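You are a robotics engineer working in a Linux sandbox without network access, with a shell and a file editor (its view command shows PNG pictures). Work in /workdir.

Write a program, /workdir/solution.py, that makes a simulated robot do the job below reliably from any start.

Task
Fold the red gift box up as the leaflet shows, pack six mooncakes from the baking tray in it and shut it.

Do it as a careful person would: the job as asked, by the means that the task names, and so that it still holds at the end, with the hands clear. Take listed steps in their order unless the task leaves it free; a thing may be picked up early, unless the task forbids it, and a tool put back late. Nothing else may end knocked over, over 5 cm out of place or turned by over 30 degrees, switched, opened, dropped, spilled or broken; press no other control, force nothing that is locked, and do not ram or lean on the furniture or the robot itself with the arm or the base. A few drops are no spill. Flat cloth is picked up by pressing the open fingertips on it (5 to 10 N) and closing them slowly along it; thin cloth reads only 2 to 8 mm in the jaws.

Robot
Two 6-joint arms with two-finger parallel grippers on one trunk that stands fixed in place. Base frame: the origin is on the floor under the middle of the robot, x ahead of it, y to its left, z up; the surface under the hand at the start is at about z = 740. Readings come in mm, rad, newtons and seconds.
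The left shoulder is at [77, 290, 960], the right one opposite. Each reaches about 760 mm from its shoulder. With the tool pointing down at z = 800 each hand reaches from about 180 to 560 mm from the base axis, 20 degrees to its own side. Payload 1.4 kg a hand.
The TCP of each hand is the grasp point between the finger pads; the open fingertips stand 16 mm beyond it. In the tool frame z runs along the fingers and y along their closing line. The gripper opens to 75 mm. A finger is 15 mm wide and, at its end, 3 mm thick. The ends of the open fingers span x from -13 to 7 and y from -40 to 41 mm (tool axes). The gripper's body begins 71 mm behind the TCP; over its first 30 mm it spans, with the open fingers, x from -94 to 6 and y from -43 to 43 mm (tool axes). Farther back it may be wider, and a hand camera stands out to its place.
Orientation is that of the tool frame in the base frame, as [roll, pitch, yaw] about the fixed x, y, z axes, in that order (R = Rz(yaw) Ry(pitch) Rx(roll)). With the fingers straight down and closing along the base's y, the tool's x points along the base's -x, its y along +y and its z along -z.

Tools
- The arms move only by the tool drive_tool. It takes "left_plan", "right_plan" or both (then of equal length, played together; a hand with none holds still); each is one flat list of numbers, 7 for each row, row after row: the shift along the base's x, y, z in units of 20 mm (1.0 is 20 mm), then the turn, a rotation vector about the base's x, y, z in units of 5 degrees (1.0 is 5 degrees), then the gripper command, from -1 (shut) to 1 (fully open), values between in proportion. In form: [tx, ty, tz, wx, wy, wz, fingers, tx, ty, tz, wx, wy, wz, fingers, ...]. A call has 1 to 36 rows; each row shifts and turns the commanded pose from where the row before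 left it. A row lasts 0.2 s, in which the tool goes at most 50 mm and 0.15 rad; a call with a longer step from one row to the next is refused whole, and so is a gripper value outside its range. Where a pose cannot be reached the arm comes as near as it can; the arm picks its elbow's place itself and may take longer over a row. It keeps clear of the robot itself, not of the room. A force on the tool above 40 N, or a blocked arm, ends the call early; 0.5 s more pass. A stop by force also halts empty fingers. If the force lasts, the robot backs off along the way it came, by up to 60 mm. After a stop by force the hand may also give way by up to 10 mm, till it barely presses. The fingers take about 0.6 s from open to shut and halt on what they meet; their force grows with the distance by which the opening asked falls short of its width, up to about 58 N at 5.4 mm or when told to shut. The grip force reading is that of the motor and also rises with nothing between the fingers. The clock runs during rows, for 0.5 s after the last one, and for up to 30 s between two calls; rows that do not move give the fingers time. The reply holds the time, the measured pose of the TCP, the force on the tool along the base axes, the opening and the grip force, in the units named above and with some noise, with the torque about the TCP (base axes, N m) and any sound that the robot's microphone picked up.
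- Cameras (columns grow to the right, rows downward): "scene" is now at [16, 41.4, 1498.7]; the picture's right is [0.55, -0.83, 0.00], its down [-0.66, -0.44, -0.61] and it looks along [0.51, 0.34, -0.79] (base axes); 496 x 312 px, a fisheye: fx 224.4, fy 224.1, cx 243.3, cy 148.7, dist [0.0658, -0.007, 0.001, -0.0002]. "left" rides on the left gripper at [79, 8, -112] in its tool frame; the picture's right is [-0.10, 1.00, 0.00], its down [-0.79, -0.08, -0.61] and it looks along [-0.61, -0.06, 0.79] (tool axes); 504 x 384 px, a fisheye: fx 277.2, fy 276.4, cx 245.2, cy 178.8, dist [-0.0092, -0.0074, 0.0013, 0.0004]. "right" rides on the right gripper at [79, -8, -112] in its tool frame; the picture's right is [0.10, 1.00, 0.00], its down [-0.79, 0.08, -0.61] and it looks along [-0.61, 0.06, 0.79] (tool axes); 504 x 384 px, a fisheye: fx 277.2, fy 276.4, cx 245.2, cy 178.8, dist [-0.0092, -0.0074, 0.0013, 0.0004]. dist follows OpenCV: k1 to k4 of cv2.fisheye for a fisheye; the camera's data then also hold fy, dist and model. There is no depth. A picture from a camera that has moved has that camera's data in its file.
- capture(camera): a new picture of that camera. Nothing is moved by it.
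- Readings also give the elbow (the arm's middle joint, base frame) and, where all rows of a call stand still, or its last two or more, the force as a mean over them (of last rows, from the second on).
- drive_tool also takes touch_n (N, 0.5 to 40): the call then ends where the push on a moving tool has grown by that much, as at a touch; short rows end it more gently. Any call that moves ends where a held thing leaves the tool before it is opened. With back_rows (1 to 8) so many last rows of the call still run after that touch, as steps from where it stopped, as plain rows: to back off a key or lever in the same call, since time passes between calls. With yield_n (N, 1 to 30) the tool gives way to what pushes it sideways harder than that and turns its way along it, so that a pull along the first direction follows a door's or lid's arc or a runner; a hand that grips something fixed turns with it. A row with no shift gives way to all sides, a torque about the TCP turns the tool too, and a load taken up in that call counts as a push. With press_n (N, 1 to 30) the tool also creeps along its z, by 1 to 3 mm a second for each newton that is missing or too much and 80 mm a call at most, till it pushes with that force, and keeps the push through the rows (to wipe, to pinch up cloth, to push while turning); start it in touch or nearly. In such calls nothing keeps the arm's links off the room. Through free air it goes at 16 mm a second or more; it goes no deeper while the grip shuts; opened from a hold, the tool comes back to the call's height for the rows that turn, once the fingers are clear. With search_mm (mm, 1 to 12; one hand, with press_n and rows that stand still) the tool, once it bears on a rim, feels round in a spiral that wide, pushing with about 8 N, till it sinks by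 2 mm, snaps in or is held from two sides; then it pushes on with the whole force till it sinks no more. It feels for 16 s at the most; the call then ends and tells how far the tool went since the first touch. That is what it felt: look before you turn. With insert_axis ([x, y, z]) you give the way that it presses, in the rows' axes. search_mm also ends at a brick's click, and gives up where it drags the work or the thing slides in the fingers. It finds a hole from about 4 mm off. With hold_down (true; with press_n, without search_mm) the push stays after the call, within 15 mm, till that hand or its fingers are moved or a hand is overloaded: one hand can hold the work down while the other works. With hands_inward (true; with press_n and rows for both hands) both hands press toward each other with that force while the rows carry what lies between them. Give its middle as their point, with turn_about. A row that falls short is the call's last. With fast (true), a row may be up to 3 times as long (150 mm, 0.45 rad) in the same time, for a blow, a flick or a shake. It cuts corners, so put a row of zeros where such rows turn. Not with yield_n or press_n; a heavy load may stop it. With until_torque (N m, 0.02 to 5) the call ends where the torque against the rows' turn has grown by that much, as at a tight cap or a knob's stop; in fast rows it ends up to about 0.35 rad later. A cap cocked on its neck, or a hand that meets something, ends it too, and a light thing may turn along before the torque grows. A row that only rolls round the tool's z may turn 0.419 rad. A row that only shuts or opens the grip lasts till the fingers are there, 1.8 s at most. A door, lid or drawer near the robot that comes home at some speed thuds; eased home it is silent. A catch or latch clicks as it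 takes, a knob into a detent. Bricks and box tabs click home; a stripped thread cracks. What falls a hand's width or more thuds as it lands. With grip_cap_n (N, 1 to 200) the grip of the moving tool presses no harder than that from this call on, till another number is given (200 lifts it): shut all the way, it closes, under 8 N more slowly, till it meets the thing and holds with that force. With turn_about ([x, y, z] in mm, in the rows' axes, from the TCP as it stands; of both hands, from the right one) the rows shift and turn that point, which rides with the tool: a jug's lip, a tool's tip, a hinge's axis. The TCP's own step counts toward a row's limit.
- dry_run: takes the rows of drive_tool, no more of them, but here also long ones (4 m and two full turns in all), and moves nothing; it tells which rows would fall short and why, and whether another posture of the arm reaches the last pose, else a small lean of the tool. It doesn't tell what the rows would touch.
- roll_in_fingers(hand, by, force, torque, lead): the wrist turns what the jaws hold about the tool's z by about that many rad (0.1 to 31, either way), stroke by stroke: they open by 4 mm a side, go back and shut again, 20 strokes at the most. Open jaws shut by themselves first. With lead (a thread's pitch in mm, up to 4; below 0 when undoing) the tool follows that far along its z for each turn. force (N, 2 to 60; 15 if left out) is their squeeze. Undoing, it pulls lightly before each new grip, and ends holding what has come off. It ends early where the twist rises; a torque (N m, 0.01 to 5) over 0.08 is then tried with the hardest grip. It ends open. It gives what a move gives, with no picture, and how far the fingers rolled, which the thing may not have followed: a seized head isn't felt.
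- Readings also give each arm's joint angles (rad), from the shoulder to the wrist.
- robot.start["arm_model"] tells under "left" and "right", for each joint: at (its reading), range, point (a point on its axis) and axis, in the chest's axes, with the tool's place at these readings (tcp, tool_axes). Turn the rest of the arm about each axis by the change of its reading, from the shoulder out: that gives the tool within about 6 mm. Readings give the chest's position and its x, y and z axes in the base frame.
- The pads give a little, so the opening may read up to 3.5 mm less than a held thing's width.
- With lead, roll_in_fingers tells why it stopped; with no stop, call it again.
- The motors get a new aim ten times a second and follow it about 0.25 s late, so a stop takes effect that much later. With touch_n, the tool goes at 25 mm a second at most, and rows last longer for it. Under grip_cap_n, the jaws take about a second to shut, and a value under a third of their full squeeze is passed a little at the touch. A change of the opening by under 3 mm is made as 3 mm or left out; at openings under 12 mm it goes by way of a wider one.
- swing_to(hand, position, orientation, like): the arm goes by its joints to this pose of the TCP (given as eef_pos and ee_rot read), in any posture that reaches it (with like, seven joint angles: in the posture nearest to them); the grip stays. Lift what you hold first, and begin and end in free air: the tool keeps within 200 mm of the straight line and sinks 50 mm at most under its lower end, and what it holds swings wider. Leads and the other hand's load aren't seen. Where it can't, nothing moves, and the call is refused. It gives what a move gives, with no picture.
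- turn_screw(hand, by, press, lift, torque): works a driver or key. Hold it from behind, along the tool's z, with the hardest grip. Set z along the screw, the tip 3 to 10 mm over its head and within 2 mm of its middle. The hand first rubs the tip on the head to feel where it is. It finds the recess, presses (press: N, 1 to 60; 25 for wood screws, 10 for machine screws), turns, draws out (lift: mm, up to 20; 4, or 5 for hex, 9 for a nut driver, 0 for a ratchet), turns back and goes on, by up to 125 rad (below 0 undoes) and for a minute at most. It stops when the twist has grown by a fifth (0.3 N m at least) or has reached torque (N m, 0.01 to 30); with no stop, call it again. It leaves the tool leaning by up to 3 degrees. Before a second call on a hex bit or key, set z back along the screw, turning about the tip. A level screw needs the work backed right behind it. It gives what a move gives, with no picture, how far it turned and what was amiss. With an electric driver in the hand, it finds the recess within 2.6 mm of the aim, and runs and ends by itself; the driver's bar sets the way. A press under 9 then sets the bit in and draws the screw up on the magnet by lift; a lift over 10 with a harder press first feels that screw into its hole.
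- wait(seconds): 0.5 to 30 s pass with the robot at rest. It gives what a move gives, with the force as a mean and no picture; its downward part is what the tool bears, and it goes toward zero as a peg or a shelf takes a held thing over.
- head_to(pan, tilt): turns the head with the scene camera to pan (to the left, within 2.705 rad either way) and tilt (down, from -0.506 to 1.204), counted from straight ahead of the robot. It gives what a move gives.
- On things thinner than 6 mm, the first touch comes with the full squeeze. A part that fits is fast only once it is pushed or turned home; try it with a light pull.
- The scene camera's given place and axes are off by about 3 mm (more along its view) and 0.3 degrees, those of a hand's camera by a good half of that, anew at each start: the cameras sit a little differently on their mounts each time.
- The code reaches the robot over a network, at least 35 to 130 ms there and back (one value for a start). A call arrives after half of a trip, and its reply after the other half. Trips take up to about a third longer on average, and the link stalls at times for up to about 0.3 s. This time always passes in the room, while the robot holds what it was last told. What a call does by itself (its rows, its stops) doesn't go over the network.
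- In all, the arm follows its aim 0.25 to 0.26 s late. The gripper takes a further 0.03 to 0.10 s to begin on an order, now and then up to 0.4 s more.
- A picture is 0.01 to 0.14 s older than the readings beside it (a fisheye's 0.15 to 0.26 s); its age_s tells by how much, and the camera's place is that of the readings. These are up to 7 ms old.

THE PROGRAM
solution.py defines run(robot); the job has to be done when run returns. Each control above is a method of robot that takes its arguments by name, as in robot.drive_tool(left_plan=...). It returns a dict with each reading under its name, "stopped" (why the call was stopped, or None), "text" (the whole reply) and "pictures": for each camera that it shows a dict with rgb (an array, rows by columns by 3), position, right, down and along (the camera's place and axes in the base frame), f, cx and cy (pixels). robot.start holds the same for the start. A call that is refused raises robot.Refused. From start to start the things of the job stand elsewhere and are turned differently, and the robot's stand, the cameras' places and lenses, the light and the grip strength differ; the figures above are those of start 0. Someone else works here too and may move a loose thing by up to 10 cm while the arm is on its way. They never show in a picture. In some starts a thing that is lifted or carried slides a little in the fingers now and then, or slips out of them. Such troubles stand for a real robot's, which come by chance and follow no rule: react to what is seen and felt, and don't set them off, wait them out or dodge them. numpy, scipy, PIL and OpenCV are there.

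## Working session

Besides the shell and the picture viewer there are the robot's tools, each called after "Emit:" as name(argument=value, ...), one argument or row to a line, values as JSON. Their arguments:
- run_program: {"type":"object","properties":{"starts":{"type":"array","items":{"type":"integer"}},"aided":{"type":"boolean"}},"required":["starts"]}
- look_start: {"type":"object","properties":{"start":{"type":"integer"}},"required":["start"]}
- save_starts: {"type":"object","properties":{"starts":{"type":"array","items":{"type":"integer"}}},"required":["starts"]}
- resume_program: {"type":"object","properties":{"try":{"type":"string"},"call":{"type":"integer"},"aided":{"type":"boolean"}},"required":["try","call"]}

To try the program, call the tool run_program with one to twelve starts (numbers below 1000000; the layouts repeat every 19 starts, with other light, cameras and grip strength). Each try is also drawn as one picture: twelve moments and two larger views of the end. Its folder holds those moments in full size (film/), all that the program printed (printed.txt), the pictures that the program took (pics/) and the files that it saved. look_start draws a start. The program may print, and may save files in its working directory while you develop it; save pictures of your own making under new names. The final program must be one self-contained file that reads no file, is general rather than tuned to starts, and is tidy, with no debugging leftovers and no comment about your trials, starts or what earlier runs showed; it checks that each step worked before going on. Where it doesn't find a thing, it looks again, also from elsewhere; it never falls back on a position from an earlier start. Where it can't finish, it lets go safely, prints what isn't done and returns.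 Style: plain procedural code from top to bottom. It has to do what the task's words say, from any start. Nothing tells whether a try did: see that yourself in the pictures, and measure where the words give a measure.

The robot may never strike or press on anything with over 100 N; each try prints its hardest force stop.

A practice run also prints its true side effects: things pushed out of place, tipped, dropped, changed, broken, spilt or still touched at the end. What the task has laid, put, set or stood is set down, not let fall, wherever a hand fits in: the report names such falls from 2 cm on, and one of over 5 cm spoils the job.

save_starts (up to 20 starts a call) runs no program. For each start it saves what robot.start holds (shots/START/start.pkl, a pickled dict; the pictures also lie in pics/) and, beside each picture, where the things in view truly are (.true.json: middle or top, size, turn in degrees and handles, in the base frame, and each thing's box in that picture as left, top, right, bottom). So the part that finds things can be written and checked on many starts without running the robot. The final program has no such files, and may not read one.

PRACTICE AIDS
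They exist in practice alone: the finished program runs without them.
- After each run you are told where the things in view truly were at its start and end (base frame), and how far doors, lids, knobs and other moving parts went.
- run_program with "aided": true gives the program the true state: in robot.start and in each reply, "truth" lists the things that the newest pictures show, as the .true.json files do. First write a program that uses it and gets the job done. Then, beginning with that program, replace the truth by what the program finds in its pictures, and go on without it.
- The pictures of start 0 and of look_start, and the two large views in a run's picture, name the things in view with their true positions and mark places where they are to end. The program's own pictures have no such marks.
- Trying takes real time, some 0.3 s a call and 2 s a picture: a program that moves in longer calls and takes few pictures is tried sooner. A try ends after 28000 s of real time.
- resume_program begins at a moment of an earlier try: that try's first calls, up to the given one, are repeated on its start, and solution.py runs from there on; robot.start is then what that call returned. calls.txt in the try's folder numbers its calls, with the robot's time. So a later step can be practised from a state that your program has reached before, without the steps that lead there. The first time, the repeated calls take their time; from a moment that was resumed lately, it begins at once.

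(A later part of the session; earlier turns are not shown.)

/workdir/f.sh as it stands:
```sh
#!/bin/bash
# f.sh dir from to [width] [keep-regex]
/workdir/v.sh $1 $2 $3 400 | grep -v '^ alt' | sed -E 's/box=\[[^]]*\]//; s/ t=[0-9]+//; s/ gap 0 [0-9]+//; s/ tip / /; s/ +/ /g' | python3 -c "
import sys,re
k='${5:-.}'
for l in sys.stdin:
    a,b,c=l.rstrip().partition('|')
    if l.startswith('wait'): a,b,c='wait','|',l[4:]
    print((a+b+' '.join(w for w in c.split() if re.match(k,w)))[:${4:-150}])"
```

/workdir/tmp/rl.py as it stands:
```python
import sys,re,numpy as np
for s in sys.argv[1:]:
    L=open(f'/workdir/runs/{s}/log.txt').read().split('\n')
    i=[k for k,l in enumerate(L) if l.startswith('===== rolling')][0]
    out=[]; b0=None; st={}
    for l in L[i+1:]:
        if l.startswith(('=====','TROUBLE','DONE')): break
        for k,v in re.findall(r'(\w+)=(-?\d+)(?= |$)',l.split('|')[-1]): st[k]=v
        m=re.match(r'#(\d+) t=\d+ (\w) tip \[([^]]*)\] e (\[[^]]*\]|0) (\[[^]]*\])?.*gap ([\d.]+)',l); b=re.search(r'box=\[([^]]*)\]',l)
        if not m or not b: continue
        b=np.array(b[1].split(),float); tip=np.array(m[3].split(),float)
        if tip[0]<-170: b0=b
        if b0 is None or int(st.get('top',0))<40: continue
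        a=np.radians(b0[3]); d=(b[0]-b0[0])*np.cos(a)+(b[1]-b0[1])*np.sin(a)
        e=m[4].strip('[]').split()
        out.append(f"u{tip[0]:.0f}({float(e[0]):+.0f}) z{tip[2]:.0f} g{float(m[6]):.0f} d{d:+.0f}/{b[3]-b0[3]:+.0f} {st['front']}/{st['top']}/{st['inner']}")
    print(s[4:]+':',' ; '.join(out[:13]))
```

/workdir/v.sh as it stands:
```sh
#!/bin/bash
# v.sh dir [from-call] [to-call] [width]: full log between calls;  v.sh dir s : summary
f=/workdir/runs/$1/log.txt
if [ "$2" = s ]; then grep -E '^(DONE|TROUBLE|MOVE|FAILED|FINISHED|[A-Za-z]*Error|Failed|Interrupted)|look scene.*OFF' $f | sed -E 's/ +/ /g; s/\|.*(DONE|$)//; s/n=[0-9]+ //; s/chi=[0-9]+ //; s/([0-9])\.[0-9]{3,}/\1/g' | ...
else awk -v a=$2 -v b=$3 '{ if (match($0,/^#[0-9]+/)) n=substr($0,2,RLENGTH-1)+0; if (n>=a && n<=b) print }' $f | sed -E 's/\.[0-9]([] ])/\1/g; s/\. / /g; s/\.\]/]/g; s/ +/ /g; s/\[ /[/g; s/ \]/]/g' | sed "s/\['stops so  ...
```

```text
truly, at the start (base frame, mm): red gift box middle [370.0, 162.0, 741.0], turned -115.0 degrees; mooncake middle [307.0, -108.0, 756.0], turned 87.0 degrees; red gift box inside top [372.0, 161.0, 743.0], turned -115.0 degrees; mooncake middle [467.0, -116.0, 756.0], turned 155.0 degrees; mooncake middle [387.0, -112.0, 756.0], turned 121.0 degrees; mooncake middle [463.0, -196.0, 756.0], turned 172.0 degrees; mooncake middle [303.0, -188.0, 756.0], turned 104.0 degrees; mooncake middle [383.0, -192.0, 756.0], turned 138.0 degrees; baking tray middle [385.0, -152.0, 746.0], turned -93.0 degrees; red gift box right front ear middle [224.0, 91.0, 741.0], turned to -0.0 degrees (shut 90.0, open 0.0); red gift box right side middle [317.0, 47.0, 741.0], turned to 0.0 degrees (shut 90.0, open 0.0); red gift box front wall middle [278.0, 204.0, 741.0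], turned to -0.0 degrees (shut 90.0, open 0.0); red gift box wall top middle [253.0, 216.0, 741.0], turned to -0.0 degrees (shut 90.0, open 0.0); red gift box inner wall middle [228.0, 228.0, 741.0], turned to -0.0 degrees (shut 90.0, open 0.0); red gift box right back ear middle [408.0, 5.0, 741.0], turned to 0.0 degrees (shut 90.0, open 0.0); red gift box back wall middle [462.0, 119.0, 741.0], turned to -0.0 degrees (shut 90.0, open 0.0)
truly, at the end (base frame, mm): red gift box middle [343.0, 163.0, 741.0], turned -44.0 degrees; mooncake middle [284.0, 184.0, 755.0], turned -103.0 degrees; red gift box inside top [344.0, 165.0, 743.0], turned -44.0 degrees; mooncake middle [325.0, 229.0, 755.0], turned -112.0 degrees; mooncake middle [365.0, 107.0, 755.0], turned 112.0 degrees; mooncake middle [368.0, 189.0, 755.0], turned 165.0 degrees; mooncake middle [407.0, 150.0, 755.0], turned 146.0 degrees; mooncake middle [325.0, 147.0, 755.0], turned -121.0 degrees; red gift box left lid wing middle [398.0, 353.0, 820.0], turned to 101.6 degrees (shut 90.0, open 0.0); red gift box lid flap middle [515.0, 339.0, 858.0], turned to 50.8 degrees (shut 90.0, open 0.0); red gift box left back ear middle [343.0, 269.0, 766.0], turned to 85.7 degrees (shut 90.0, open 0.0); red gift box left side middle [271.0, 234.0, 766.0], turned to 90.4 degrees (shut 90.0, open 0.0); red gift box lid middle [470.0, 293.0, 802.0], turned to -0.6 degrees (shut 90.0, open 0.0); baking tray middle [385.0, -152.0, 746.0], turned -93.0 degrees; red gift box back wall middle [411.0, 233.0, 754.0], turned to 30.6 degrees (shut 90.0, open 0.0); red gift box right lid wing middle [532.0, 223.0, 820.0], turned to 101.4 degrees (shut 90.0, open 0.0)
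truly, parts that move: red gift box right front ear turns from 90 (shut) to 0 (open) degrees: -0 at the start, -31.9 to 145.7 on the way, 89.6 at the end; red gift box right side turns from 90 (shut) to 0 (open) degrees: 0 at the start, 0 to 147.6 on the way, 89.6 at the end; red gift box front wall turns from 90 (shut) to 0 (open) degrees: -0 at the start, -0 to 91 on the way, 89.5 at the end; red gift box wall top turns from 90 (shut) to 0 (open) degrees: -0 at the start, -0 to 98.3 on the way, 80.9 at the end; red gift box inner wall turns from 90 (shut) to 0 (open) degrees: -0 at the start, -0 to 109.9 on the way, 98.1 at the end; red gift box right back ear turns from 90 (shut) to 0 (open) degrees: 0 at the start, -31.9 to 149.8 on the way, 84.4 at the end; red gift box back wall turns from 90 (shut) to 0 (open) degrees: -0 at the start, -1.4 to 34.2 on the way, 30.6 at the end; red gift box left front ear turns from 90 (shut) to 0 (open) degrees: -0 at the start, -61.6 to 149.8 on the way, 89.6 at the end
Broken off while rolling the front wall over the ears: a stroke was cut short.
Broken off while packing mooncake 5: a stroke was cut short.
Broken off while shutting the lid: no pose of the hands fits.
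Broken off while shutting the lid: no pose of the hands fits.
Broken off while shutting the lid: no pose of the hands fits.
Broken off while shutting the lid: no pose of the hands fits.
Broken off while shutting the lid: no pose of the hands fits.
Broken off while shutting the lid: no pose of the hands fits.
Broken off while shutting the lid: no pose of the hands fits.
Broken off while shutting the lid: no pose of the hands fits.
Broken off while shutting the lid: no pose of the hands fits.
Broken off while shutting the lid: no pose of the hands fits.
Broken off while shutting the lid: no pose of the hands fits.

start 34: the program ran to its end; ended at 1719 s after 641 calls; force stops 0; side effects: none; picture: runs/094_start34/film.png
truly, at the start (base frame, mm): red gift box middle [295.0, 119.0, 741.0], turned -39.0 degrees; mooncake middle [490.0, -47.0, 756.0], turned 32.0 degrees; red gift box inside top [296.0, 120.0, 743.0], turned -39.0 degrees; mooncake middle [508.0, -225.0, 756.0], turned 117.0 degrees; mooncake middle [423.0, -89.0, 756.0], turned 49.0 degrees; mooncake middle [465.0, -157.0, 756.0], turned 83.0 degrees; mooncake middle [576.0, -182.0, 756.0], turned 100.0 degrees; mooncake middle [533.0, -114.0, 756.0], turned 66.0 degrees; red gift box back wall middle [359.0, 197.0, 741.0], turned to -0.0 degrees (shut 90.0, open 0.0); red gift box right side middle [393.0, 39.0, 741.0], turned to 0.0 degrees (shut 90.0, open 0.0); red gift box front wall middle [231.0, 40.0, 741.0], turned to -0.0 degrees (shut 90.0, open 0.0); red gift box left side middle [197.0, 198.0, 741.0], turned to 0.0 degrees (shut 90.0, open 0.0); red gift box right front ear middle [328.0, -40.0, 741.0], turned to -0.0 degrees (shut 90.0, open 0.0); red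 gift box right back ear middle [456.0, 117.0, 741.0], turned to 0.0 degrees (shut 90.0, open 0.0); red gift box wall top middle [214.0, 18.0, 741.0], turned to -0.0 degrees (shut 90.0, open 0.0); baking tray middle [499.0, -136.0, 746.0], turned -148.0 degrees
truly, at the end (base frame, mm): red gift box middle [394.0, 98.0, 741.0], turned -44.0 degrees; mooncake middle [341.0, 121.0, 755.0], turned 117.0 degrees; red gift box inside top [395.0, 100.0, 743.0], turned -44.0 degrees; mooncake middle [372.0, 167.0, 755.0], turned 178.0 degrees; mooncake middle [415.0, 45.0, 755.0], turned 151.0 degrees; mooncake middle [412.0, 125.0, 755.0], turned 143.0 degrees; mooncake middle [458.0, 85.0, 755.0], turned 110.0 degrees; mooncake middle [376.0, 80.0, 755.0], turned 73.0 degrees; red gift box left lid wing middle [446.0, 286.0, 823.0], turned to 102.0 degrees (shut 90.0, open 0.0); gift box leaflet middle [345.0, 651.0, 873.0], turned -44.0 degrees; red gift box left back ear middle [393.0, 204.0, 766.0], turned to 84.9 degrees (shut 90.0, open 0.0); red gift box left side middle [321.0, 169.0, 766.0], turned to 89.8 degrees (shut 90.0, open 0.0); red gift box lid flap middle [561.0, 271.0, 865.0], turned to 51.3 degrees (shut 90.0, open 0.0); red gift box lid middle [518.0, 226.0, 806.0], turned to 0.1 degrees (shut 90.0, open 0.0); baking tray middle [500.0, -136.0, 746.0], turned -148.0 degrees; red gift box back wall middle [461.0, 168.0, 755.0], turned to 32.4 degrees (shut 90.0, open 0.0)
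truly, parts that move: red gift box back wall turns from 90 (shut) to 0 (open) degrees: -0 at the start, -7.1 to 47.7 on the way, 32.4 at the end; red gift box right side turns from 90 (shut) to 0 (open) degrees: 0 at the start, 0 to 150.8 on the way, 90.3 at the end; red gift box front wall turns from 90 (shut) to 0 (open) degrees: -0 at the start, -0 to 90.6 on the way, 89.4 at the end; red gift box left side turns from 90 (shut) to 0 (open) degrees: 0 at the start, 0 to 141.9 on the way, 89.8 at the end; red gift box right front ear turns from 90 (shut) to 0 (open) degrees: -0 at the start, -44.7 to 141.9 on the way, 89.6 at the end; red gift box right back ear turns from 90 (shut) to 0 (open) degrees: 0 at the start, -21.9 to 161.2 on the way, 90.4 at the end; red gift box wall top turns from 90 (shut) to 0 (open) degrees: -0 at the start, -0 to 98.4 on the way, 92.6 at the end; red gift box left lid wing turns from 90 (shut) to 0 (open) degrees: 0 at the start, 0 to 172 on the way, 102 at the end
Broken off while folding the right back ear in: a stroke was cut short.
Broken off while shutting the lid: no pose of the hands fits.
Broken off while shutting the lid: no pose of the hands fits.
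Broken off while shutting the lid: no pose of the hands fits.
Broken off while shutting the lid: no pose of the hands fits.
Broken off while shutting the lid: no pose of the hands fits.
Broken off while shutting the lid: no pose of the hands fits.
Broken off while shutting the lid: no pose of the hands fits.
Broken off while shutting the lid: no pose of the hands fits.
Broken off while shutting the lid: no pose of the hands fits.
Broken off while shutting the lid: no pose of the hands fits.
Broken off while shutting the lid: no pose of the hands fits.

start 35: the program ran to its end; ended at 2179 s after 873 calls; force stops 1, the hardest at 40 N; side effects: none; picture: runs/094_start35/film.png
truly, at the start (base frame, mm): red gift box middle [284.0, 142.0, 741.0], turned -50.0 degrees; mooncake middle [490.0, -178.0, 756.0], turned 152.0 degrees; red gift box inside top [285.0, 143.0, 743.0], turned -50.0 degrees; mooncake middle [546.0, -122.0, 756.0], turned -174.0 degrees; mooncake middle [547.0, -9.0, 756.0], turned -157.0 degrees; mooncake middle [433.0, -121.0, 756.0], turned 135.0 degrees; mooncake middle [603.0, -65.0, 756.0], turned -140.0 degrees; mooncake middle [490.0, -65.0, 756.0], turned 169.0 degrees; red gift box right side middle [364.0, 45.0, 741.0], turned to 0.0 degrees (shut 90.0, open 0.0); red gift box back wall middle [362.0, 207.0, 741.0], turned to -0.0 degrees (shut 90.0, open 0.0); red gift box front wall middle [206.0, 78.0, 741.0], turned to -0.0 degrees (shut 90.0, open 0.0); red gift box right back ear middle [442.0, 109.0, 741.0], turned to 0.0 degrees (shut 90.0, open 0.0); red gift box right front ear middle [285.0, -20.0, 741.0], turned to -0.0 degrees (shut 90.0, open 0.0); red gift box wall top middle [184.0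, 60.0, 741.0], turned to -0.0 degrees (shut 90.0, open 0.0); red gift box inner wall middle [163.0, 42.0, 741.0], turned to -0.0 degrees (shut 90.0, open 0.0); red gift box left side middle [203.0, 239.0, 741.0], turned to 0.0 degrees (shut 90.0, open 0.0)
truly, at the end (base frame, mm): red gift box middle [388.0, 147.0, 741.0], turned -54.0 degrees; mooncake middle [336.0, 178.0, 755.0], turned 179.0 degrees; red gift box inside top [390.0, 148.0, 743.0], turned -54.0 degrees; mooncake middle [387.0, 211.0, 755.0], turned -145.0 degrees; mooncake middle [404.0, 82.0, 755.0], turned -141.0 degrees; mooncake middle [412.0, 168.0, 755.0], turned 154.0 degrees; mooncake middle [450.0, 119.0, 755.0], turned 140.0 degrees; mooncake middle [366.0, 132.0, 755.0], turned 118.0 degrees; red gift box left lid wing middle [465.0, 316.0, 833.0], turned to 103.3 degrees (shut 90.0, open 0.0); red gift box left side middle [329.0, 229.0, 766.0], turned to 90.5 degrees (shut 90.0, open 0.0); gift box leaflet middle [303.0, 655.0, 873.0], turned -51.0 degrees; red gift box left back ear middle [406.0, 250.0, 766.0], turned to 86.4 degrees (shut 90.0, open 0.0); red gift box lid flap middle [574.0, 280.0, 883.0], turned to 37.6 degrees (shut 90.0, open 0.0); red gift box left front ear middle [287.0, 162.0, 766.0], turned to 89.6 degrees (shut 90.0, open 0.0); red gift box lid middle [527.0, 247.0, 817.0], turned to 6.0 degrees (shut 90.0, open 0.0); red gift box back wall middle [467.0, 203.0, 756.0], turned to 35.1 degrees (shut 90.0, open 0.0)
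truly, parts that move: red gift box right side turns from 90 (shut) to 0 (open) degrees: 0 at the start, 0 to 158.1 on the way, 91.5 at the end; red gift box back wall turns from 90 (shut) to 0 (open) degrees: -0 at the start, -1.4 to 50.9 on the way, 35.1 at the end; red gift box front wall turns from 90 (shut) to 0 (open) degrees: -0 at the start, -0 to 90.6 on the way, 89.4 at the end; red gift box right back ear turns from 90 (shut) to 0 (open) degrees: 0 at the start, -69.4 to 154.4 on the way, 87.7 at the end; red gift box right front ear turns from 90 (shut) to 0 (open) degrees: -0 at the start, -69.5 to 144.7 on the way, 89.6 at the end; red gift box wall top turns from 90 (shut) to 0 (open) degrees: -0 at the start, -0.8 to 98.5 on the way, 87.3 at the end; red gift box inner wall turns from 90 (shut) to 0 (open) degrees: -0 at the start, -0.6 to 109.8 on the way, 91.9 at the end; red gift box left side turns from 90 (shut) to 0 (open) degrees: 0 at the start, 0 to 147.7 on the way, 90.5 at the end
Broken off while folding the left side up: a stroke was cut short.
Broken off while folding the left wing: a stroke was cut short.
Broken off while shutting the lid: no pose of the hands fits.
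Broken off while shutting the lid: no pose of the hands fits.
Broken off while shutting the lid: no pose of the hands fits.
Broken off while shutting the lid: no pose of the hands fits.
Broken off while shutting the lid: no pose of the hands fits.
Broken off while shutting the lid: no pose of the hands fits.
Broken off while shutting the lid: no pose of the hands fits.
Broken off while shutting the lid: no pose of the hands fits.
Broken off while shutting the lid: no pose of the hands fits.
Broken off while shutting the lid: no pose of the hands fits.
Broken off while shutting the lid: no pose of the hands fits.

start 36: the program ran to its end; ended at 3876 s after 1613 calls; force stops 1, the hardest at 40 N; side effects: cake tray was pushed out of place; picture: runs/094_start36/film.png
truly, at the start (base frame, mm): red gift box middle [395.0, 232.0, 741.0], turned -46.0 degrees; mooncake middle [578.0, 64.0, 756.0], turned -160.0 degrees; red gift box inside top [396.0, 233.0, 743.0], turned -46.0 degrees; mooncake middle [519.0, 10.0, 756.0], turned 166.0 degrees; mooncake middle [573.0, -49.0, 756.0], turned -177.0 degrees; mooncake middle [632.0, 4.0, 756.0], turned -143.0 degrees; mooncake middle [514.0, -103.0, 756.0], turned 149.0 degrees; mooncake middle [460.0, -44.0, 756.0], turned 132.0 degrees; red gift box wall top middle [301.0, 143.0, 741.0], turned to -0.0 degrees (shut 90.0, open 0.0); red gift box front wall middle [322.0, 162.0, 741.0], turned to -0.0 degrees (shut 90.0, open 0.0); red gift box inner wall middle [282.0, 124.0, 741.0], turned to -0.0 degrees (shut 90.0, open 0.0); red gift box left front ear middle [233.0, 252.0, 741.0], turned to -0.0 degrees (shut 90.0, open 0.0); red gift box right front ear middle [408.0, 70.0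, 741.0], turned to -0.0 degrees (shut 90.0, open 0.0); red gift box left side middle [307.0, 323.0, 741.0], turned to 0.0 degrees (shut 90.0, open 0.0); red gift box right side middle [482.0, 141.0, 741.0], turned to 0.0 degrees (shut 90.0, open 0.0); red gift box back wall middle [468.0, 302.0, 741.0], turned to -0.0 degrees (shut 90.0, open 0.0)
truly, at the end (base frame, mm): red gift box middle [362.0, 137.0, 741.0], turned -52.0 degrees; mooncake middle [368.0, 140.0, 755.0], turned 4.0 degrees; red gift box inside top [364.0, 138.0, 743.0], turned -52.0 degrees; mooncake middle [425.0, 112.0, 755.0], turned 59.0 degrees; mooncake middle [337.0, 178.0, 755.0], turned 164.0 degrees; mooncake middle [363.0, 219.0, 755.0], turned -148.0 degrees; mooncake middle [403.0, 174.0, 755.0], turned -131.0 degrees; mooncake middle [532.0, 68.0, 752.0], turned -69.0 degrees; red gift box left lid wing middle [443.0, 318.0, 819.0], turned to 102.6 degrees (shut 90.0, open 0.0); red gift box left side middle [300.0, 217.0, 766.0], turned to 89.6 degrees (shut 90.0, open 0.0); red gift box left back ear middle [377.0, 242.0, 766.0], turned to 84.3 degrees (shut 90.0, open 0.0); red gift box lid flap middle [557.0, 289.0, 856.0], turned to 51.1 degrees (shut 90.0, open 0.0); red gift box lid middle [505.0, 249.0, 801.0], turned to -1.0 degrees (shut 90.0, open 0.0); red gift box back wall middle [439.0, 197.0, 754.0], turned to 30.2 degrees (shut 90.0, open 0.0); gift box leaflet middle [414.0, 710.0, 873.0], turned -41.0 degrees; red gift box wall top middle [304.0, 92.0, 791.0], turned to 81.3 degrees (shut 90.0, open 0.0)
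truly, parts that move: red gift box wall top turns from 90 (shut) to 0 (open) degrees: -0 at the start, -0 to 98.3 on the way, 81.3 at the end; red gift box front wall turns from 90 (shut) to 0 (open) degrees: -0 at the start, -0 to 90.7 on the way, 89.5 at the end; red gift box inner wall turns from 90 (shut) to 0 (open) degrees: -0 at the start, -0 to 110.1 on the way, 97.8 at the end; red gift box left front ear turns from 90 (shut) to 0 (open) degrees: -0 at the start, -27.9 to 149.8 on the way, 89.6 at the end; red gift box right front ear turns from 90 (shut) to 0 (open) degrees: -0 at the start, -32.6 to 140.4 on the way, 89.6 at the end; red gift box left side turns from 90 (shut) to 0 (open) degrees: 0 at the start, 0 to 146.5 on the way, 89.6 at the end; red gift box right side turns from 90 (shut) to 0 (open) degrees: 0 at the start, 0 to 147.8 on the way, 88.9 at the end; red gift box back wall turns from 90 (shut) to 0 (open) degrees: -0 at the start, -5.9 to 48.4 on the way, 30.2 at the end
Broken off while folding the right back ear in: a stroke was cut short.
Broken off while rolling the front wall over the ears: a stroke was cut short.
Broken off while folding the right wing: a stroke was cut short.
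Broken off while folding the right wing: a stroke was cut short.
Broken off while packing mooncake 1: the box has moved.
Broken off while packing mooncake 5: no pose of the hands fits.
Broken off while packing mooncake 5: no pose of the hands fits.
Broken off while packing mooncake 5: the cake has moved.
Broken off while packing mooncake 5: the cake has moved.
Broken off while packing mooncake 5: the cake has moved.
Broken off while packing mooncake 5: the cake has moved.
Broken off while packing mooncake 6: no pose of the hands fits.
Broken off while packing mooncake 6: no pose of the hands fits.
Broken off while packing mooncake 6: no pose of the hands fits.
Broken off while packing mooncake 6: no pose of the hands fits.
Broken off while packing mooncake 6: no pose of the hands fits.
Broken off while shutting the lid: no pose of the hands fits.
Broken off while shutting the lid: no pose of the hands fits.
Broken off while shutting the lid: no pose of the hands fits.
Broken off while shutting the lid: no pose of the hands fits.
Broken off while shutting the lid: no pose of the hands fits.
Broken off while shutting the lid: no pose of the hands fits.
Broken off while shutting the lid: no pose of the hands fits.
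Broken off while shutting the lid: no pose of the hands fits.
Broken off while shutting the lid: no pose of the hands fits.
Broken off while shutting the lid: no pose of the hands fits.
Broken off while shutting the lid: no pose of the hands fits.

start 37: the program ran to its end; ended at 1576 s after 581 calls; force stops 1, the hardest at 50 N; side effects: none; picture: runs/094_start37/film.png
truly, at the start (base frame, mm): red gift box middle [373.0, 197.0, 741.0], turned -74.0 degrees; mooncake middle [477.0, -68.0, 756.0], turned 163.0 degrees; red gift box inside top [374.0, 197.0, 743.0], turned -74.0 degrees; mooncake middle [397.0, -75.0, 756.0], turned 129.0 degrees; mooncake middle [404.0, -155.0, 756.0], turned 146.0 degrees; mooncake middle [317.0, -82.0, 756.0], turned 95.0 degrees; mooncake middle [324.0, -162.0, 756.0], turned 112.0 degrees; mooncake middle [484.0, -148.0, 756.0], turned -180.0 degrees; baking tray middle [400.0, -115.0, 746.0], turned -85.0 degrees; red gift box right front ear middle [308.0, 48.0, 741.0], turned to -0.0 degrees (shut 90.0, open 0.0); red gift box wall top middle [248.0, 162.0, 741.0], turned to -0.0 degrees (shut 90.0, open 0.0); red gift box inner wall middle [222.0, 154.0, 741.0], turned to -0.0 degrees (shut 90.0, open 0.0); red gift box front wall middle [275.0, 169.0, 741.0], turned to -0.0 degrees (shut 90.0, open 0.0); red gift box right side middle [407.0, 75.0, 741.0], turned to 0.0 degrees (shut 90.0, open 0.0); red gift box left front ear middle [240.0, 290.0, 741.0], turned to -0.0 degrees (shut 90.0, open 0.0); red gift box right back ear middle [504.0, 103.0, 741.0], turned to 0.0 degrees (shut 90.0, open 0.0)
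truly, at the end (base frame, mm): red gift box middle [373.0, 133.0, 741.0], turned -54.0 degrees; mooncake middle [316.0, 159.0, 755.0], turned -150.0 degrees; red gift box inside top [375.0, 134.0, 743.0], turned -54.0 degrees; mooncake middle [371.0, 197.0, 755.0], turned -109.0 degrees; mooncake middle [385.0, 75.0, 755.0], turned -144.0 degrees; mooncake middle [400.0, 154.0, 755.0], turned 173.0 degrees; mooncake middle [436.0, 107.0, 755.0], turned 145.0 degrees; mooncake middle [355.0, 117.0, 755.0], turned 169.0 degrees; red gift box left lid wing middle [458.0, 309.0, 823.0], turned to 102.1 degrees (shut 90.0, open 0.0); red gift box left side middle [314.0, 215.0, 766.0], turned to 89.6 degrees (shut 90.0, open 0.0); red gift box left back ear middle [391.0, 238.0, 766.0], turned to 84.7 degrees (shut 90.0, open 0.0); red gift box lid flap middle [572.0, 276.0, 864.0], turned to 39.7 degrees (shut 90.0, open 0.0); red gift box left front ear middle [272.0, 149.0, 766.0], turned to 89.6 degrees (shut 90.0, open 0.0); baking tray middle [400.0, -115.0, 746.0], turned -85.0 degrees; red gift box lid middle [518.0, 237.0, 806.0], turned to -0.4 degrees (shut 90.0, open 0.0); red gift box back wall middle [452.0, 190.0, 755.0], turned to 32.7 degrees (shut 90.0, open 0.0)
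truly, parts that move: red gift box right front ear turns from 90 (shut) to 0 (open) degrees: -0 at the start, -68.5 to 140.9 on the way, 89.6 at the end; red gift box wall top turns from 90 (shut) to 0 (open) degrees: -0 at the start, -0 to 98.7 on the way, 81.8 at the end; red gift box inner wall turns from 90 (shut) to 0 (open) degrees: -0 at the start, -0 to 109.7 on the way, 97.3 at the end; red gift box front wall turns from 90 (shut) to 0 (open) degrees: -0 at the start, -0 to 90.7 on the way, 89.5 at the end; red gift box right side turns from 90 (shut) to 0 (open) degrees: 0 at the start, 0 to 157.8 on the way, 90.4 at the end; red gift box left front ear turns from 90 (shut) to 0 (open) degrees: -0 at the start, -51 to 147.9 on the way, 89.6 at the end; red gift box right back ear turns from 90 (shut) to 0 (open) degrees: 0 at the start, -68.4 to 153.4 on the way, 86.7 at the end; red gift box left side turns from 90 (shut) to 0 (open) degrees: 0 at the start, 0 to 152.5 on the way, 89.6 at the end
Broken off while rolling the front wall over the ears: a stroke was cut short.
Broken off while shutting the lid: no pose of the hands fits.
Broken off while shutting the lid: no pose of the hands fits.
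Broken off while shutting the lid: no pose of the hands fits.
Broken off while shutting the lid: no pose of the hands fits.
Broken off while shutting the lid: no pose of the hands fits.
Broken off while shutting the lid: no pose of the hands fits.
Broken off while shutting the lid: no pose of the hands fits.
Broken off while shutting the lid: no pose of the hands fits.
Broken off while shutting the lid: no pose of the hands fits.
Broken off while shutting the lid: no pose of the hands fits.
Broken off while shutting the lid: no pose of the hands fits.
```

```bash
cd /workdir; for s in 27 28; do echo == $s; ./s.sh 094_start$s | cut -c1-70 | head -14; done; n=$(grep -n '===== starting the right side' runs/094_start27/log.txt | head -1 | cut -d: -f1); sed -n "$n,+20p" runs/094_start27/log.txt | sed -E 's/ t=[0-9]+//; s/ tip / /; s/\.[0-9]([] ])/\1/g; s/\. / /g; s/ +/ /g' | cut -c1-170
```

```text
== 27
#16 mrfls |  
#16 sls | ls=12 
#29 flsu | ls=92 lbe=-32 lfe=-32 
#63 srs |  
#80 srs |  
#97 srs |  
#114 srs |  
#131 srs |  
#148 srs |  
FAILED
== 28
#16 mrfls |  
#16 sls | ls=12 
#29 flsu | ls=58 ~lfe=-14/-0
#72 flsu | ls=86 lbe=-10 lfe=-11 
#103 srs !swcs@116 |  
#122 srs !acf@128 |  
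#133 srs !acf@139 |  
#144 srs !acf@150 |  
#155 srs !acf@161 |  
#166 srs !acf@172 |  
#177 srs !acf@183 |  
#188 srs mv | rs=9 
#211 frsu !swcs@222 |  
#227 frsu !swcs@235 |  
===== starting the right side
PLAN 0 tilt l (35, 118) z[ 0 0 -1 ]x[-1 0 -0] hold ((0, -126),) z[ 0 0 -1 ]x[0 1 0]
#67 r [ 1 -121 104] e [ 1 -1 3] [] F [0 0 0] gap 0 30 | box=[349 201 742 27 0] 
#68 look right n=154 ok=0.95 chi=1 mis=230 box [342 198 26] err [-6 -2 -0] | 
#70 r [ -2 -117 4] e [-2 2 -0] [] F [-0 -2 19] gap 0 30 | box=[348 201 741 27 0] 
#71 l [ 16 102 106] e [0 0 0] [] F [ 2 -0 1 ] gap 44 0 | box=[348 201 741 27 0] 
#72 look left n=144 ok=0.99 chi=1 mis=3944 box [341 199 26] err [-6 -1 -0] | 
#74 l [ 32 101 16] e [-2 0 -1] [0, 90] F [ 1 -2 1 ] gap 44 0 | box=[348 201 741 27 0] rs=0 ls=92 
#75 l [ 32 102 16 ] e [-2 1 -2 ] [0, 90] F [-0 -0 3] gap 2 60 | box=[348 201 741 27 0] rs=0 ls=90 
#76 l [ 23 68 112] e [-11 35 -41] [44, 90] F [-10 24 -24] gap 2 59 | box=[352 190 797 27 19] rs=-4 ls=110 rbe=-2 rfe=4 front=-12 
wait box=[352 189 797 27 19] rs=-4 ls=110 rbe=-2 rfe=5 front=-12
#78 l [ 17 103 90] e [-2 1 -0] [13] F [-0 0 -2] gap 44 0 | box=[346 199 742 27 0] rs=0 
#79 r [ 0 -121 96] e [-0 0 -4] [] F [ 4 -0 -0] gap 0 30 | box=[346 199 742 27 0] rs=0 
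#81 l [ 38 216 240] e [-1 0 -2] [] F [-4 0 -2] gap 75 0 | box=[346 199 742 27 0] 
#82 r [-268 -444 243] e [ 1 1 -0] [] F [ 3 -0 0] gap 74 0 | box=[346 199 742 27 0] 
 alt 4394 0.93 -> 4392 0.92 {'right side': 0}
#83 look scene n=233 ok=0.93 chi=2 mis=4365 box [339 197 27] err [-6 -1 0] | 
#80 look left n=154 ok=1.00 chi=9 mis=3471 box [339 196 27] err [-6 -2 0] | 
===== starting the right side
PLAN 0 tilt l (35, 118) z[ 0 0 -1 ]x[-1 0 -0] hold ((0, -126),) z[ 0 0 -1 ]x[0 1 0]
#84 r [ 3 -120 102] e [ 3 -0 1] [] F [-2 -0 0] gap 0 46 | box=[346 199 742 27 0] 
```

```bash
cd /workdir; for s in 21 22 26 33 34 35 36 37; do echo == $s $(./s.sh 094_start$s | grep -E ' (sls|srs|flsu|frsu) ' | sed -E 's/^#[0-9]+ //' | tr '\n' ';'); done; python3 tmp/rl.py 094_start{21,22,26,33,34,35,36,37}
```

```text
== 21 sls | ls=12 ;flsu | ls=87 lfe=-11 lbe=-11 ;srs | rs=9 ;frsu | rs=89 rfe=-20 rbe=-20 ;
== 22 sls | ls=13 ;flsu | ls=92 lfe=-32 lbe=-32 ;srs | rs=10 ;frsu un | rs=88 rfe=-17 rbe=-17 ;
== 26 sls | ls=12 ;flsu | ls=86 lbe=-10 lfe=-10 ;srs | rs=9 ;srs | ;frsu | rs=84 ~lfe=-19/-10;
== 33 sls | ls=12 ;flsu | ls=93 lfe=-34 lbe=-34 ;srs | rs=9 ;frsu | rs=88 rbe=-15 rfe=-15 ;
== 34 sls | ls=12 ;flsu | ls=85 lbe=-5 lfe=-5 ~lfe=-18/-5;srs mv | rs=10 ;frsu | rs=90 rfe=-22 rbe=-22 ;
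== 35 sls | ls=4 ;sls | rs=25 ~rs=10/25;sls | ls=5 rs=36 ~rs=22/36;sls mv | ls=12 ;flsu !swcs@100 | ;flsu | ls=88 lbe=-16 lfe=-16 ;frsu | rs=93 rfe=-35 rbe=-35 ;
== 36 sls | ls=12 ;flsu | ls=87 lbe=-13 lfe=-13 ;srs | rs=8 ;frsu | rs=88 rfe=-16 rbe=-16 ;
== 37 sls | ls=12 ;flsu un | ls=90 lfe=-25 lbe=-25 ;srs | rs=9 ;frsu | rs=82 rfe=-35 rbe=-35 ;
start21: u-75(-6) z69 g51 d+6/+3 91/48/12 ; u-62(+7) z60 g62 d+7/+3 91/70/10 ; u-60(+14) z57 g62 d+7/+3 91/73/10 ; u-62(+16) z58 g62 d+7/+3 89/73/10 ; u-53(+7) z40 g62 d+7/+3 90/97/10 ; u-50(-2) z39 g39 d+6/+3 90/98/17 ; u-50(-2) z33 g39 d+6/+3 90/99/26 ; u-56(-8) z32 g28 d+7/+3 90/98/40 ; u-57(+9) z12 g27 d+7/+3 90/98/58 ; u-9(+1) z14 g2 d+7/+3 90/97/60 ; u-57(+9) z6 g28 d+7/+3 90/97/60 ; u-61(+6) z9 g27 d+4/+1 90/97/61 ; u-69(-3) z8 g8 d+4/+1 90/70/110
start22: u-70(-5) z67 g51 d+4/+2 91/57/13 ; u-65(+0) z61 g62 d+5/+2 91/70/12 ; u-64(+4) z56 g62 d+5/+2 91/78/10 ; u-52(+10) z36 g62 d+5/+2 91/98/13 ; u-65(-14) z27 g39 d+4/+1 79/48/13 ; u-65(-14) z27 g39 d+4/+1 79/48/13 ; u-66(-16) z28 g27 d+4/+1 84/42/-2 ; u-93(-27) z15 g28 d+4/+1 49/69/4 ; u-91(-26) z19 g24 d+4/+1 52/61/4 ; u-90(-17) z16 g27 d+5/+1 49/65/4 ; u-120(-47) z6 g4 d+4/+1 0/90/8 ; u15(-1) z103 g50 d+19/-1 42/46/1 ; u-342(-1) z241 g75 d+0/+0 26/45/1
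start26: u-68(+9) z71 g50 d+5/+2 91/44/13 ; u-68(+12) z61 g62 d+5/+2 91/60/13 ; u-65(+1) z54 g62 d+5/+2 91/76/17 ; u-58(+8) z35 g62 d+5/+2 91/98/19 ; u-52(+3) z29 g39 d+4/+1 91/98/25 ; u-50(+4) z27 g39 d+4/+1 91/98/31 ; u-57(-3) z27 g26 d+4/+1 90/98/48 ; u-9(-0) z15 g2 d+5/+1 90/98/50 ; u-56(-2) z26 g25 d+5/+1 90/98/50 ; u-60(+6) z6 g27 d+5/+1 89/87/76 ; u-58(+9) z8 g28 d+3/+1 88/88/70 ; u-67(-0) z8 g8 d+3/+0 90/71/109 ; u-76(-4) z8 g21 d+3/+0 90/70/108
start33: u-72(+9) z68 g62 d+5/+2 91/50/14 ; u-68(+2) z48 g62 d+5/+2 91/90/13 ; u-52(+6) z42 g38 d+4/+1 90/98/12 ; u-52(+6) z34 g38 d+4/+1 90/98/24 ; u-52(+7) z33 g38 d+4/+1 90/98/25 ; u-58(+0) z32 g26 d+5/+1 90/98/41 ; u-7(+2) z16 g2 d+4/+1 90/98/41 ; u-57(+1) z32 g26 d+4/+1 90/98/41 ; u-59(+7) z14 g26 d+4/+1 90/98/58 ; u-65(+1) z14 g8 d+5/+1 90/71/109 ; u-75(-2) z5 g22 d+5/+1 90/70/109
start34: u-70(+5) z69 g50 d+4/+2 91/51/13 ; u-68(+9) z58 g62 d+4/+2 91/70/12 ; u-62(+4) z43 g62 d+4/+2 91/95/12 ; u-52(+2) z40 g40 d+3/+1 90/97/15 ; u-53(+1) z32 g38 d+3/+2 90/98/26 ; u-59(-5) z31 g27 d+4/+2 90/98/44 ; u-9(+1) z16 g2 d+4/+2 90/98/45 ; u-59(-5) z29 g27 d+4/+2 90/98/45 ; u-59(+7) z10 g27 d+4/+1 90/98/58 ; u-8(+2) z16 g2 d+4/+1 90/97/60 ; u-60(+7) z6 g28 d+4/+1 90/97/60 ; u-61(+6) z7 g28 d+4/+1 90/97/60 ; u-69(-2) z7 g8 d+4/+1 90/70/110
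start35: u-66(+8) z63 g51 d+4/+1 91/60/12 ; u-67(+9) z58 g62 d+4/+1 90/71/12 ; u-59(+6) z38 g62 d+4/+1 91/98/14 ; u-52(+1) z34 g39 d+4/+1 90/98/21 ; u-52(+0) z19 g38 d+4/+1 90/98/40 ; u-58(-5) z17 g26 d+4/+1 90/98/56 ; u-59(+8) z10 g27 d+4/+1 90/98/58 ; u-60(+6) z10 g27 d+4/+1 90/98/59 ; u-68(-2) z12 g8 d+4/+1 90/71/109 ; u-75(-4) z12 g22 d+4/+1 90/70/108 ; u-79(-6) z13 g26 d+4/+1 90/70/108 ; u-74(-1) z16 g10 d+2/+0 90/70/109 ; u-80(-7) z57 g26 d+1/+0 90/70/109
start36: u-72(+7) z72 g51 d+3/+1 91/45/13 ; u-71(+10) z61 g62 d+3/+1 91/65/12 ; u-63(+6) z44 g62 d+3/+1 91/96/10 ; u-54(+3) z41 g39 d+3/+1 90/98/14 ; u-55(+2) z34 g38 d+3/+1 90/98/26 ; u-60(-3) z32 g28 d+3/+1 90/98/41 ; u-60(+6) z10 g27 d+3/+1 90/98/58 ; u-10(+1) z17 g2 d+3/+1 90/98/58 ; u-60(+6) z10 g28 d+3/+1 90/98/58 ; u-61(+5) z13 g28 d+3/+1 90/98/59 ; u-68(-2) z13 g8 d+3/+1 90/70/110 ; u-73(-2) z13 g22 d+3/+1 90/70/108 ; u-80(-7) z16 g26 d+3/+1 90/70/108
start37: u-69(+13) z61 g62 d+4/+1 91/61/13 ; u-60(+7) z42 g62 d+4/+1 91/96/11 ; u-49(+6) z40 g39 d+4/+1 90/98/12 ; u-51(+4) z37 g38 d+4/+1 90/99/18 ; u-51(+4) z28 g38 d+4/+1 90/98/30 ; u-57(-2) z26 g27 d+4/+1 90/98/47 ; u-8(+2) z16 g2 d+4/+1 90/98/47 ; u-55(-0) z26 g27 d+4/+1 90/98/47 ; u-57(+10) z10 g27 d+4/+0 90/98/58 ; u-58(+9) z8 g27 d+4/+0 90/98/59 ; u-65(+1) z10 g9 d+4/+0 90/70/110 ; u-72(+2) z11 g22 d+4/+0 90/70/108 ; u-75(-2) z18 g26 d+4/+0 90/70/108
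```

```bash
cd /workdir; for s in 27 21 22 26 28 33 34 35 36 37; do echo -n "$s $(stat -c %y runs/094_start$s/film.png | cut -c12-16); "; done; echo; echo == 22; n=$(grep -n '===== rolling' runs/094_start22/log.txt | head -1 | cut -d: -f1); sed -n "$n,+60p" runs/094_start22/log.txt | grep -E 'PLAN.*lock|top=(5|7|9|4)' | head -9 | sed -E 's/box=\[[^]]*\]//; s/ t=[0-9]+//; s/ tip / /; s/\.[0-9]([] ])/\1/g; s/\. / /g; s/ +/ /g' | cut -c1-130; echo == 28; ./v.sh 094_start28 110 117 170; grep DRY runs/094_start28/log.txt | head -1 | cut -c1-250; ./f.sh 094_start28 200 223 130 '(rs|ls)='; echo == 35; ./f.sh 094_start35 16 70 110 '(rs|ls)=' | grep -E 'PLAN|\[40\]|wait|look scene|MOVE|^#[0-9]+ r.*\] \[\] F.*gap 3'
```

```text
27 00:00; 21 00:00; 22 00:00; 26 00:00; 28 00:00; 33 00:00; 34 00:00; 35 00:00; 36 00:00; 37 00:00; 
== 22
PLAN 0 lock r z[-0 0 -0]x[-0 -0 -0] hold ('left side', (15, 118)) z[ 0 0 -1.]x[-1 0 0.]
#302 r [-133 6 69] e [ 3 -4 -0] [62, 0, 1] F [-5 -2 -0] gap 13 0 | ls=90 inner=4 top=5 front=62 lfe=88 rfe=86 
#310 r [-70 -0 66] e [ -4 1 -12] [90, 60, 1] F [-10 -0 3] gap 51 0 | ls=90 top=57 inner=13 front=91 lfe=92 rfe=92 
#311 r [-65 -0 60] e [ 0 1 -9] [90, 75, 1] F [-8 -1 3] gap 61 0 | ls=90 top=70 inner=12 front=91 rfe=94 lfe=92 rs=87 
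#312 r [-64 -0 55] e [ 4 0 -10] [90, 75, 1] F [6 4 2] gap 61 0 | ls=90 top=78 inner=10 front=91 rfe=94 lfe=92 rs=88 
#313 r [-52 -2 35] e [10 -2 -9] [] F [-7 -2 3] gap 61 0 | inner=13 ls=90 top=98 front=91 rfe=93 lfe=92 rs=90 
#314 r [-64 -6 26] e [-14 -6 -17] [] F [-8 -1 3] gap 38 1 | ls=90 top=48 front=79 rfe=89 lfe=89 rs=89 
#315 r [-64 -6 26] e [-14 -6 -9] [] F [-5 0 9] gap 38 1 | ls=90 top=48 front=79 rfe=89 lfe=89 rs=89 
#316 r [-66 -6 27] e [-15 -5 -8] [] F [-3 1 8] gap 27 2 | ls=90 top=42 front=84 inner=-2 rfe=89 lfe=89 rs=89 
== 28
#110 t=268 l tip [32 -125 3] e [-2 0 0] [] F [-0 -0 21] gap 0 43 | box=[385 109 741 65 0] 
#111 t=272 r tip [-72 102 97] e [-1 1 -2] [] F [-1 -0 -0] gap 44 0 | box=[385 109 741 65 0] lfe=-11 
#112 look right n=129 ok=0.98 chi=5 mis=-1196 box [384 110 65] err [-0 1 0] | lfe=-11
#114 t=274 r tip [-36 101 17] e [-1 0 -0] [0, 90] F [-6 0 1] gap 44 0 | box=[385 109 741 65 0] ls=86 rs=0 lfe=-11 
#115 t=277 r tip [-33 101 18] e [1 -0 0] [0, 90] F [-2 -1 1] gap 2 58 | box=[385 109 741 65 0] ls=90 rs=0 lfe=-11 
#116 t=278 r tip [-33 90 72] e [1 41 -67] [38, 90] F [-0 1 -2] gap 2 58 | box=[388 108 768 65 15] ls=88 rs=15 lfe=-11 back=4 ['right hand out of reach, approached as far 
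TROUBLE a stroke was cut short
#117 t=280 r tip [-35 90 71] e 0 F [0 1 -2] gap 14 0 | box=[384 110 741 65 0] lfe=-11 
DRY right hand would fall short: row 4, 5, 6, 7, 8, 9 (row 4: the arm would meet the other arm; short by 9.0 mm and 0.035 rad; another posture of the arm reaches the last pose)
#201 r [-0 -130 8] e [-0 -4 5] [] F [2 -1 18] |
#202 l [-4 104 104] e [-0 2 -1] [] F [0 0 0] gap 44 0 |
#203 look left n=129 ok=1.00 chi=2 mis=494 box [393 142 10] err [0 -0 0] |
#205 l [13 99 18] e [-1 -1 0] [0, 90] F [0 -1 0] gap 44 0 |ls=81 rs=0
#206 l [14 102 18] e [-0 0 0] [0, 90] F [0 -0 3] gap 2 58 |ls=91 rs=0
#207 l [13 54 138] e [-1 6 -1] [38, 90] F [-5 6 -2] gap 2 58 |ls=82 rs=35
wait|ls=82 rs=36
#209 l [-1 98 88] e [-1 -2 -2] [10] F [2 -0 -2] gap 43 0 |rs=1 ls=86
#210 r [-0 -124 111] e [1 1 11] [] F [-1 -1 -2] |ls=86 rs=9
#212 l [-59 287 241] e [0 2 -0] [] F [0 -1 -1] gap 74 0 |rs=9
#213 r [-170 -437 261] e [6 -1 14] [] F [2 0 1] gap 75 0 |ls=86
#214 look scene n=237 ok=0.99 chi=4 mis=6200 box [392 143 10] err [-0 -0 0] |ls=86
#211 look left n=120 ok=0.99 chi=3 mis=-345 box [392 142 10] err [-0 -1 0] |rs=9
DONE starting the right side call 214 t 528 |ls=86
===== folding the right side up
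PLAN 0 sweep r (0, -151) z[0 0 -1]x[-0 0 0] hold ((0, 66),) z[0 0 -1]x[-1 0 0]
#215 l [-1 64 98] e [-1 -1 -1] [] F [-0 0 1] |rs=9
#216 look left n=122 ok=1.00 chi=3 mis=-431 box [392 142 10] err [-0 -1 0] |rs=9
#218 l [-1 65 2] e [-1 -0 -0] [] F [-0 3 23] |rs=9
#219 r [1 -170 101] e [1 -1 19] [] F [-2 0 0] |rs=9
#220 look right n=121 ok=0.98 chi=1 mis=41 box [391 145 10] err [-2 1 0] |rs=9
#222 r [3 -168 18] e [3 0 16] [-18, -18, 8] F [2 -0 0] |rs=9
TROUBLE a stroke was cut short
#223 r [3 -173 100] e [1 3 12] [] F [-0 0 -1] |rs=9
== 35
#18 look scene n=187 ok=0.99 chi=0 mis=5082 box [277 144 39] err [-7 2 -0] |
PLAN 0 lift r z[0 0 -0]x[-0 0 -0] hold ((35, 126),) z[-0 0 -1]x[-0 -0 0]
#23 r [5 -139 77] e [-0 1 2] [] F [-3 -0 0] gap 34 0 |
#26 r [5 -141 5] e [-0 -0 -0] [] F [2 0 6] gap 34 0 |
#27 r [1 -32 144] e [-4 43 -15] [40] F [-5 -2 -1] gap 34 0 |ls=1
wait|ls=1
#34 look scene n=186 ok=1.00 chi=5 mis=4873 box [275 144 39] err [-8 2 0] |ls=4
PLAN 0 lift r z[0 0 -0]x[-0 0 -0] hold ((35, 126),) z[-0 0 -1]x[-0 -0 0]
#39 r [8 -139 74] e [2 1 -0] [] F [-6 -0 0] gap 34 0 |ls=1
#42 r [4 -141 3] e [-1 -0 -1] [] F [-1 -0 7] gap 33 0 |ls=1
#43 r [0 -32 146] e [-5 44 -13] [40] F [-5 -3 -0] gap 34 0 |ls=2 rs=25
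wait|ls=2 rs=25
#50 look scene n=188 ok=1.00 chi=5 mis=4938 box [276 144 39] err [-7 3 0] |
PLAN 0 lift r z[0 0 -0]x[-0 0 -0] hold ((35, 126),) z[-0 0 -1]x[-0 -0 0]
#55 r [48 -139 76] e [-2 2 0] [] F [-2 -0 -0] gap 34 0 |ls=2 rs=25
#57 look scene n=95 ok=0.83 chi=3 mis=3077 box [275 148 38] err [-7 7 -0] OFF rs=12/25 |ls=2 rs=25
#59 r [45 -142 1] e [-5 -1 -4] [] F [1 0 3] gap 34 0 |rs=14 ls=0
#60 r [40 -31 145] e [-9 44 -15] [40] F [-6 -3 -1] gap 34 0 |ls=1 rs=36
wait|ls=1 rs=36
#67 look scene n=183 ok=1.00 chi=6 mis=4861 box [275 147 38] err [-9 6 -0] |ls=5
MOVE [274 146 38] [390 190 35] 39.47938468652298 8.14222714092502
PLAN 0 drag l z[-0 0 -1]x[0 0 -0]
#70 look scene n=46 ok=1.00 chi=0 mis=1755 box [274 146 38] err [-9 5 -0] OFF rs=22/36 |rs=36
```

```bash
cd /workdir; ./s.sh 094_start36 500 | cut -c1-100 | head -30; grep -E 'in box|MOVE' runs/094_start36/log.txt | cut -c1-70 | sed -n '1,45p' | tr '\n' ';' | sed -E 's/ +/ /g; s/in box//g'
```

```text
#510 frw |  
#550 frw |  
#592 frw | rw=68 
#628 frw | rw=103 
#662 rbw | back=35 
#679 ff mv | back=31 flap=52 
#699 mrfc |  
#699 pm1 !bhm@717 |  
#732 pm1 |  
#768 pm2 |  
#803 pm3 |  
#839 pm4 |  
#875 pm5 |  
#913 pm5 mv mv mv mv mv mv mv mv !pothf@984 | rbe=85 
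#987 pm5 mv mv mv mv mv mv mv mv !pothf@1060 |  
#1063 pm5 mv mv mv mv mv mv mv !chm@1129 |  
#1132 pm5 !chm@1134 |  
#1137 pm5 !chm@1139 |  
#1142 pm5 !chm@1144 |  
#1147 pm5 mv mv mv |  
#1197 pm6 mv mv mv mv mv mv mv mv !pothf@1267 |  
#1270 pm6 mv mv mv mv mv mv mv mv !pothf@1340 |  
#1343 pm6 mv mv mv mv mv mv mv mv !pothf@1413 |  
#1416 pm6 mv mv mv mv mv mv mv mv !pothf@1487 |  
#1490 pm6 mv mv mv mv mv mv mv mv !pothf@1560 |  
#1563 pm6 mv mv |  ~top=90/81
#1602 sl !pothf@1602 |  ~top=90/81
#1603 sl !pothf@1603 |  ~top=90/81
#1604 sl !pothf@1604 |  ~top=90/81
#1605 sl !pothf@1605 |  ~top=90/81
MOVE [385. 239.9 47.1] [405 170 35] inf 0.0;MOVE [398.6 161.5 33.8] [320 190 10] inf 0.0;MOVE [311.4 198.9 8.3] [345 130 48] inf 0.0;  [-22.8 57.6];  [37.7 62.7];  [-28.4 -56. ];  [32.1 3.9];  [-27.4 -59.4];  [ 44.2 -62.1];  [30.4 3.5];  [37.9 62. ];  [-26.5 -55.4];MOVE [371.6 29.1 88.3] [445 210 18] inf 0.6944444444444445;MOVE [435.9 204.8 19.2] [365 190 48] inf 3.8847815700274024;MOVE [367.3 191.2 45.3] [385 150 38] inf 3.923123089178339;MOVE [380.9 152.9 39. ] [345 170 38] inf 4.161039759293424;MOVE [347.6 167.9 38. ] [385 150 38] inf 4.1956797939214345;MOVE [375.7 151.4 37.8] [385 150 38] inf 3.773153011703525;MOVE [381.1 147.3 37.5] [385 190 28] inf 3.7682439134057004;MOVE [379. 183.7 27.8] [385 150 38] inf 4.15664795121516;MOVE [380.3 156.3 36.3] [345 150 48] inf 5.8162555658575625;MOVE [349.6 144.5 44.8] [385 150 38] inf 5.8162555658575625;MOVE [368.9 146.6 39.3] [385 150 38] inf 6.465200256989339;MOVE [366.9 144.2 38.8] [385 150 38] inf 8.78857244925066;MOVE [366.7 142.9 38.3] [385 150 38] inf 4.838025902205523;MOVE [375.2 144.7 37.6] [385 190 28] inf 4.838025902205523;MOVE [379.9 182.3 27.8] [385 150 38] inf 4.838025902205523;MOVE [379.8 154.7 37.3] [385 150 38] inf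 4.838025902205523;MOVE [379. 150.6 37.8] [345 170 38] inf 0.712819064346803;MOVE [345.8 158.8 36.1] [385 150 38] inf 0.712819064346803;MOVE [369.6 146.6 38.4] [385 150 38] inf 0.712819064346803;MOVE [367.4 143.4 38.4] [385 150 38] inf 0.712819064346803;MOVE [367.1 142.3 38.6] [385 150 38] inf 0.712819064346803;MOVE [367.7 141.4 38.1] [385 150 38] inf 0.712819064346803;MOVE [365.4 141.7 38.2] [385 150 38] inf 0.712819064346803;MOVE [367.9 141.7 37.8] [325 170 28] 50.989745763120936 4.2655521462;MOVE [328.6 165. 28. ] [345 130 48] inf 4.712608934773162;MOVE [343.2 127.6 46.4] [385 150 38] inf 3.996346235641865;  [-24. 0.8];  [ 53.4 -60.8];MOVE [377.2 146.5 37.7] [385 190 28] inf 9.407669314845709;MOVE [378.6 181.9 27.8] [385 150 38] inf 9.376739057746125;MOVE [380.5 154.3 36.8] [345 170 38] inf 9.807623170820278;MOVE [347.3 166.9 36.9] [385 150 38] inf 9.64254438147914;MOVE [376.1 148.5 37.6] [385 150 38] inf 9.435470550259167;
```

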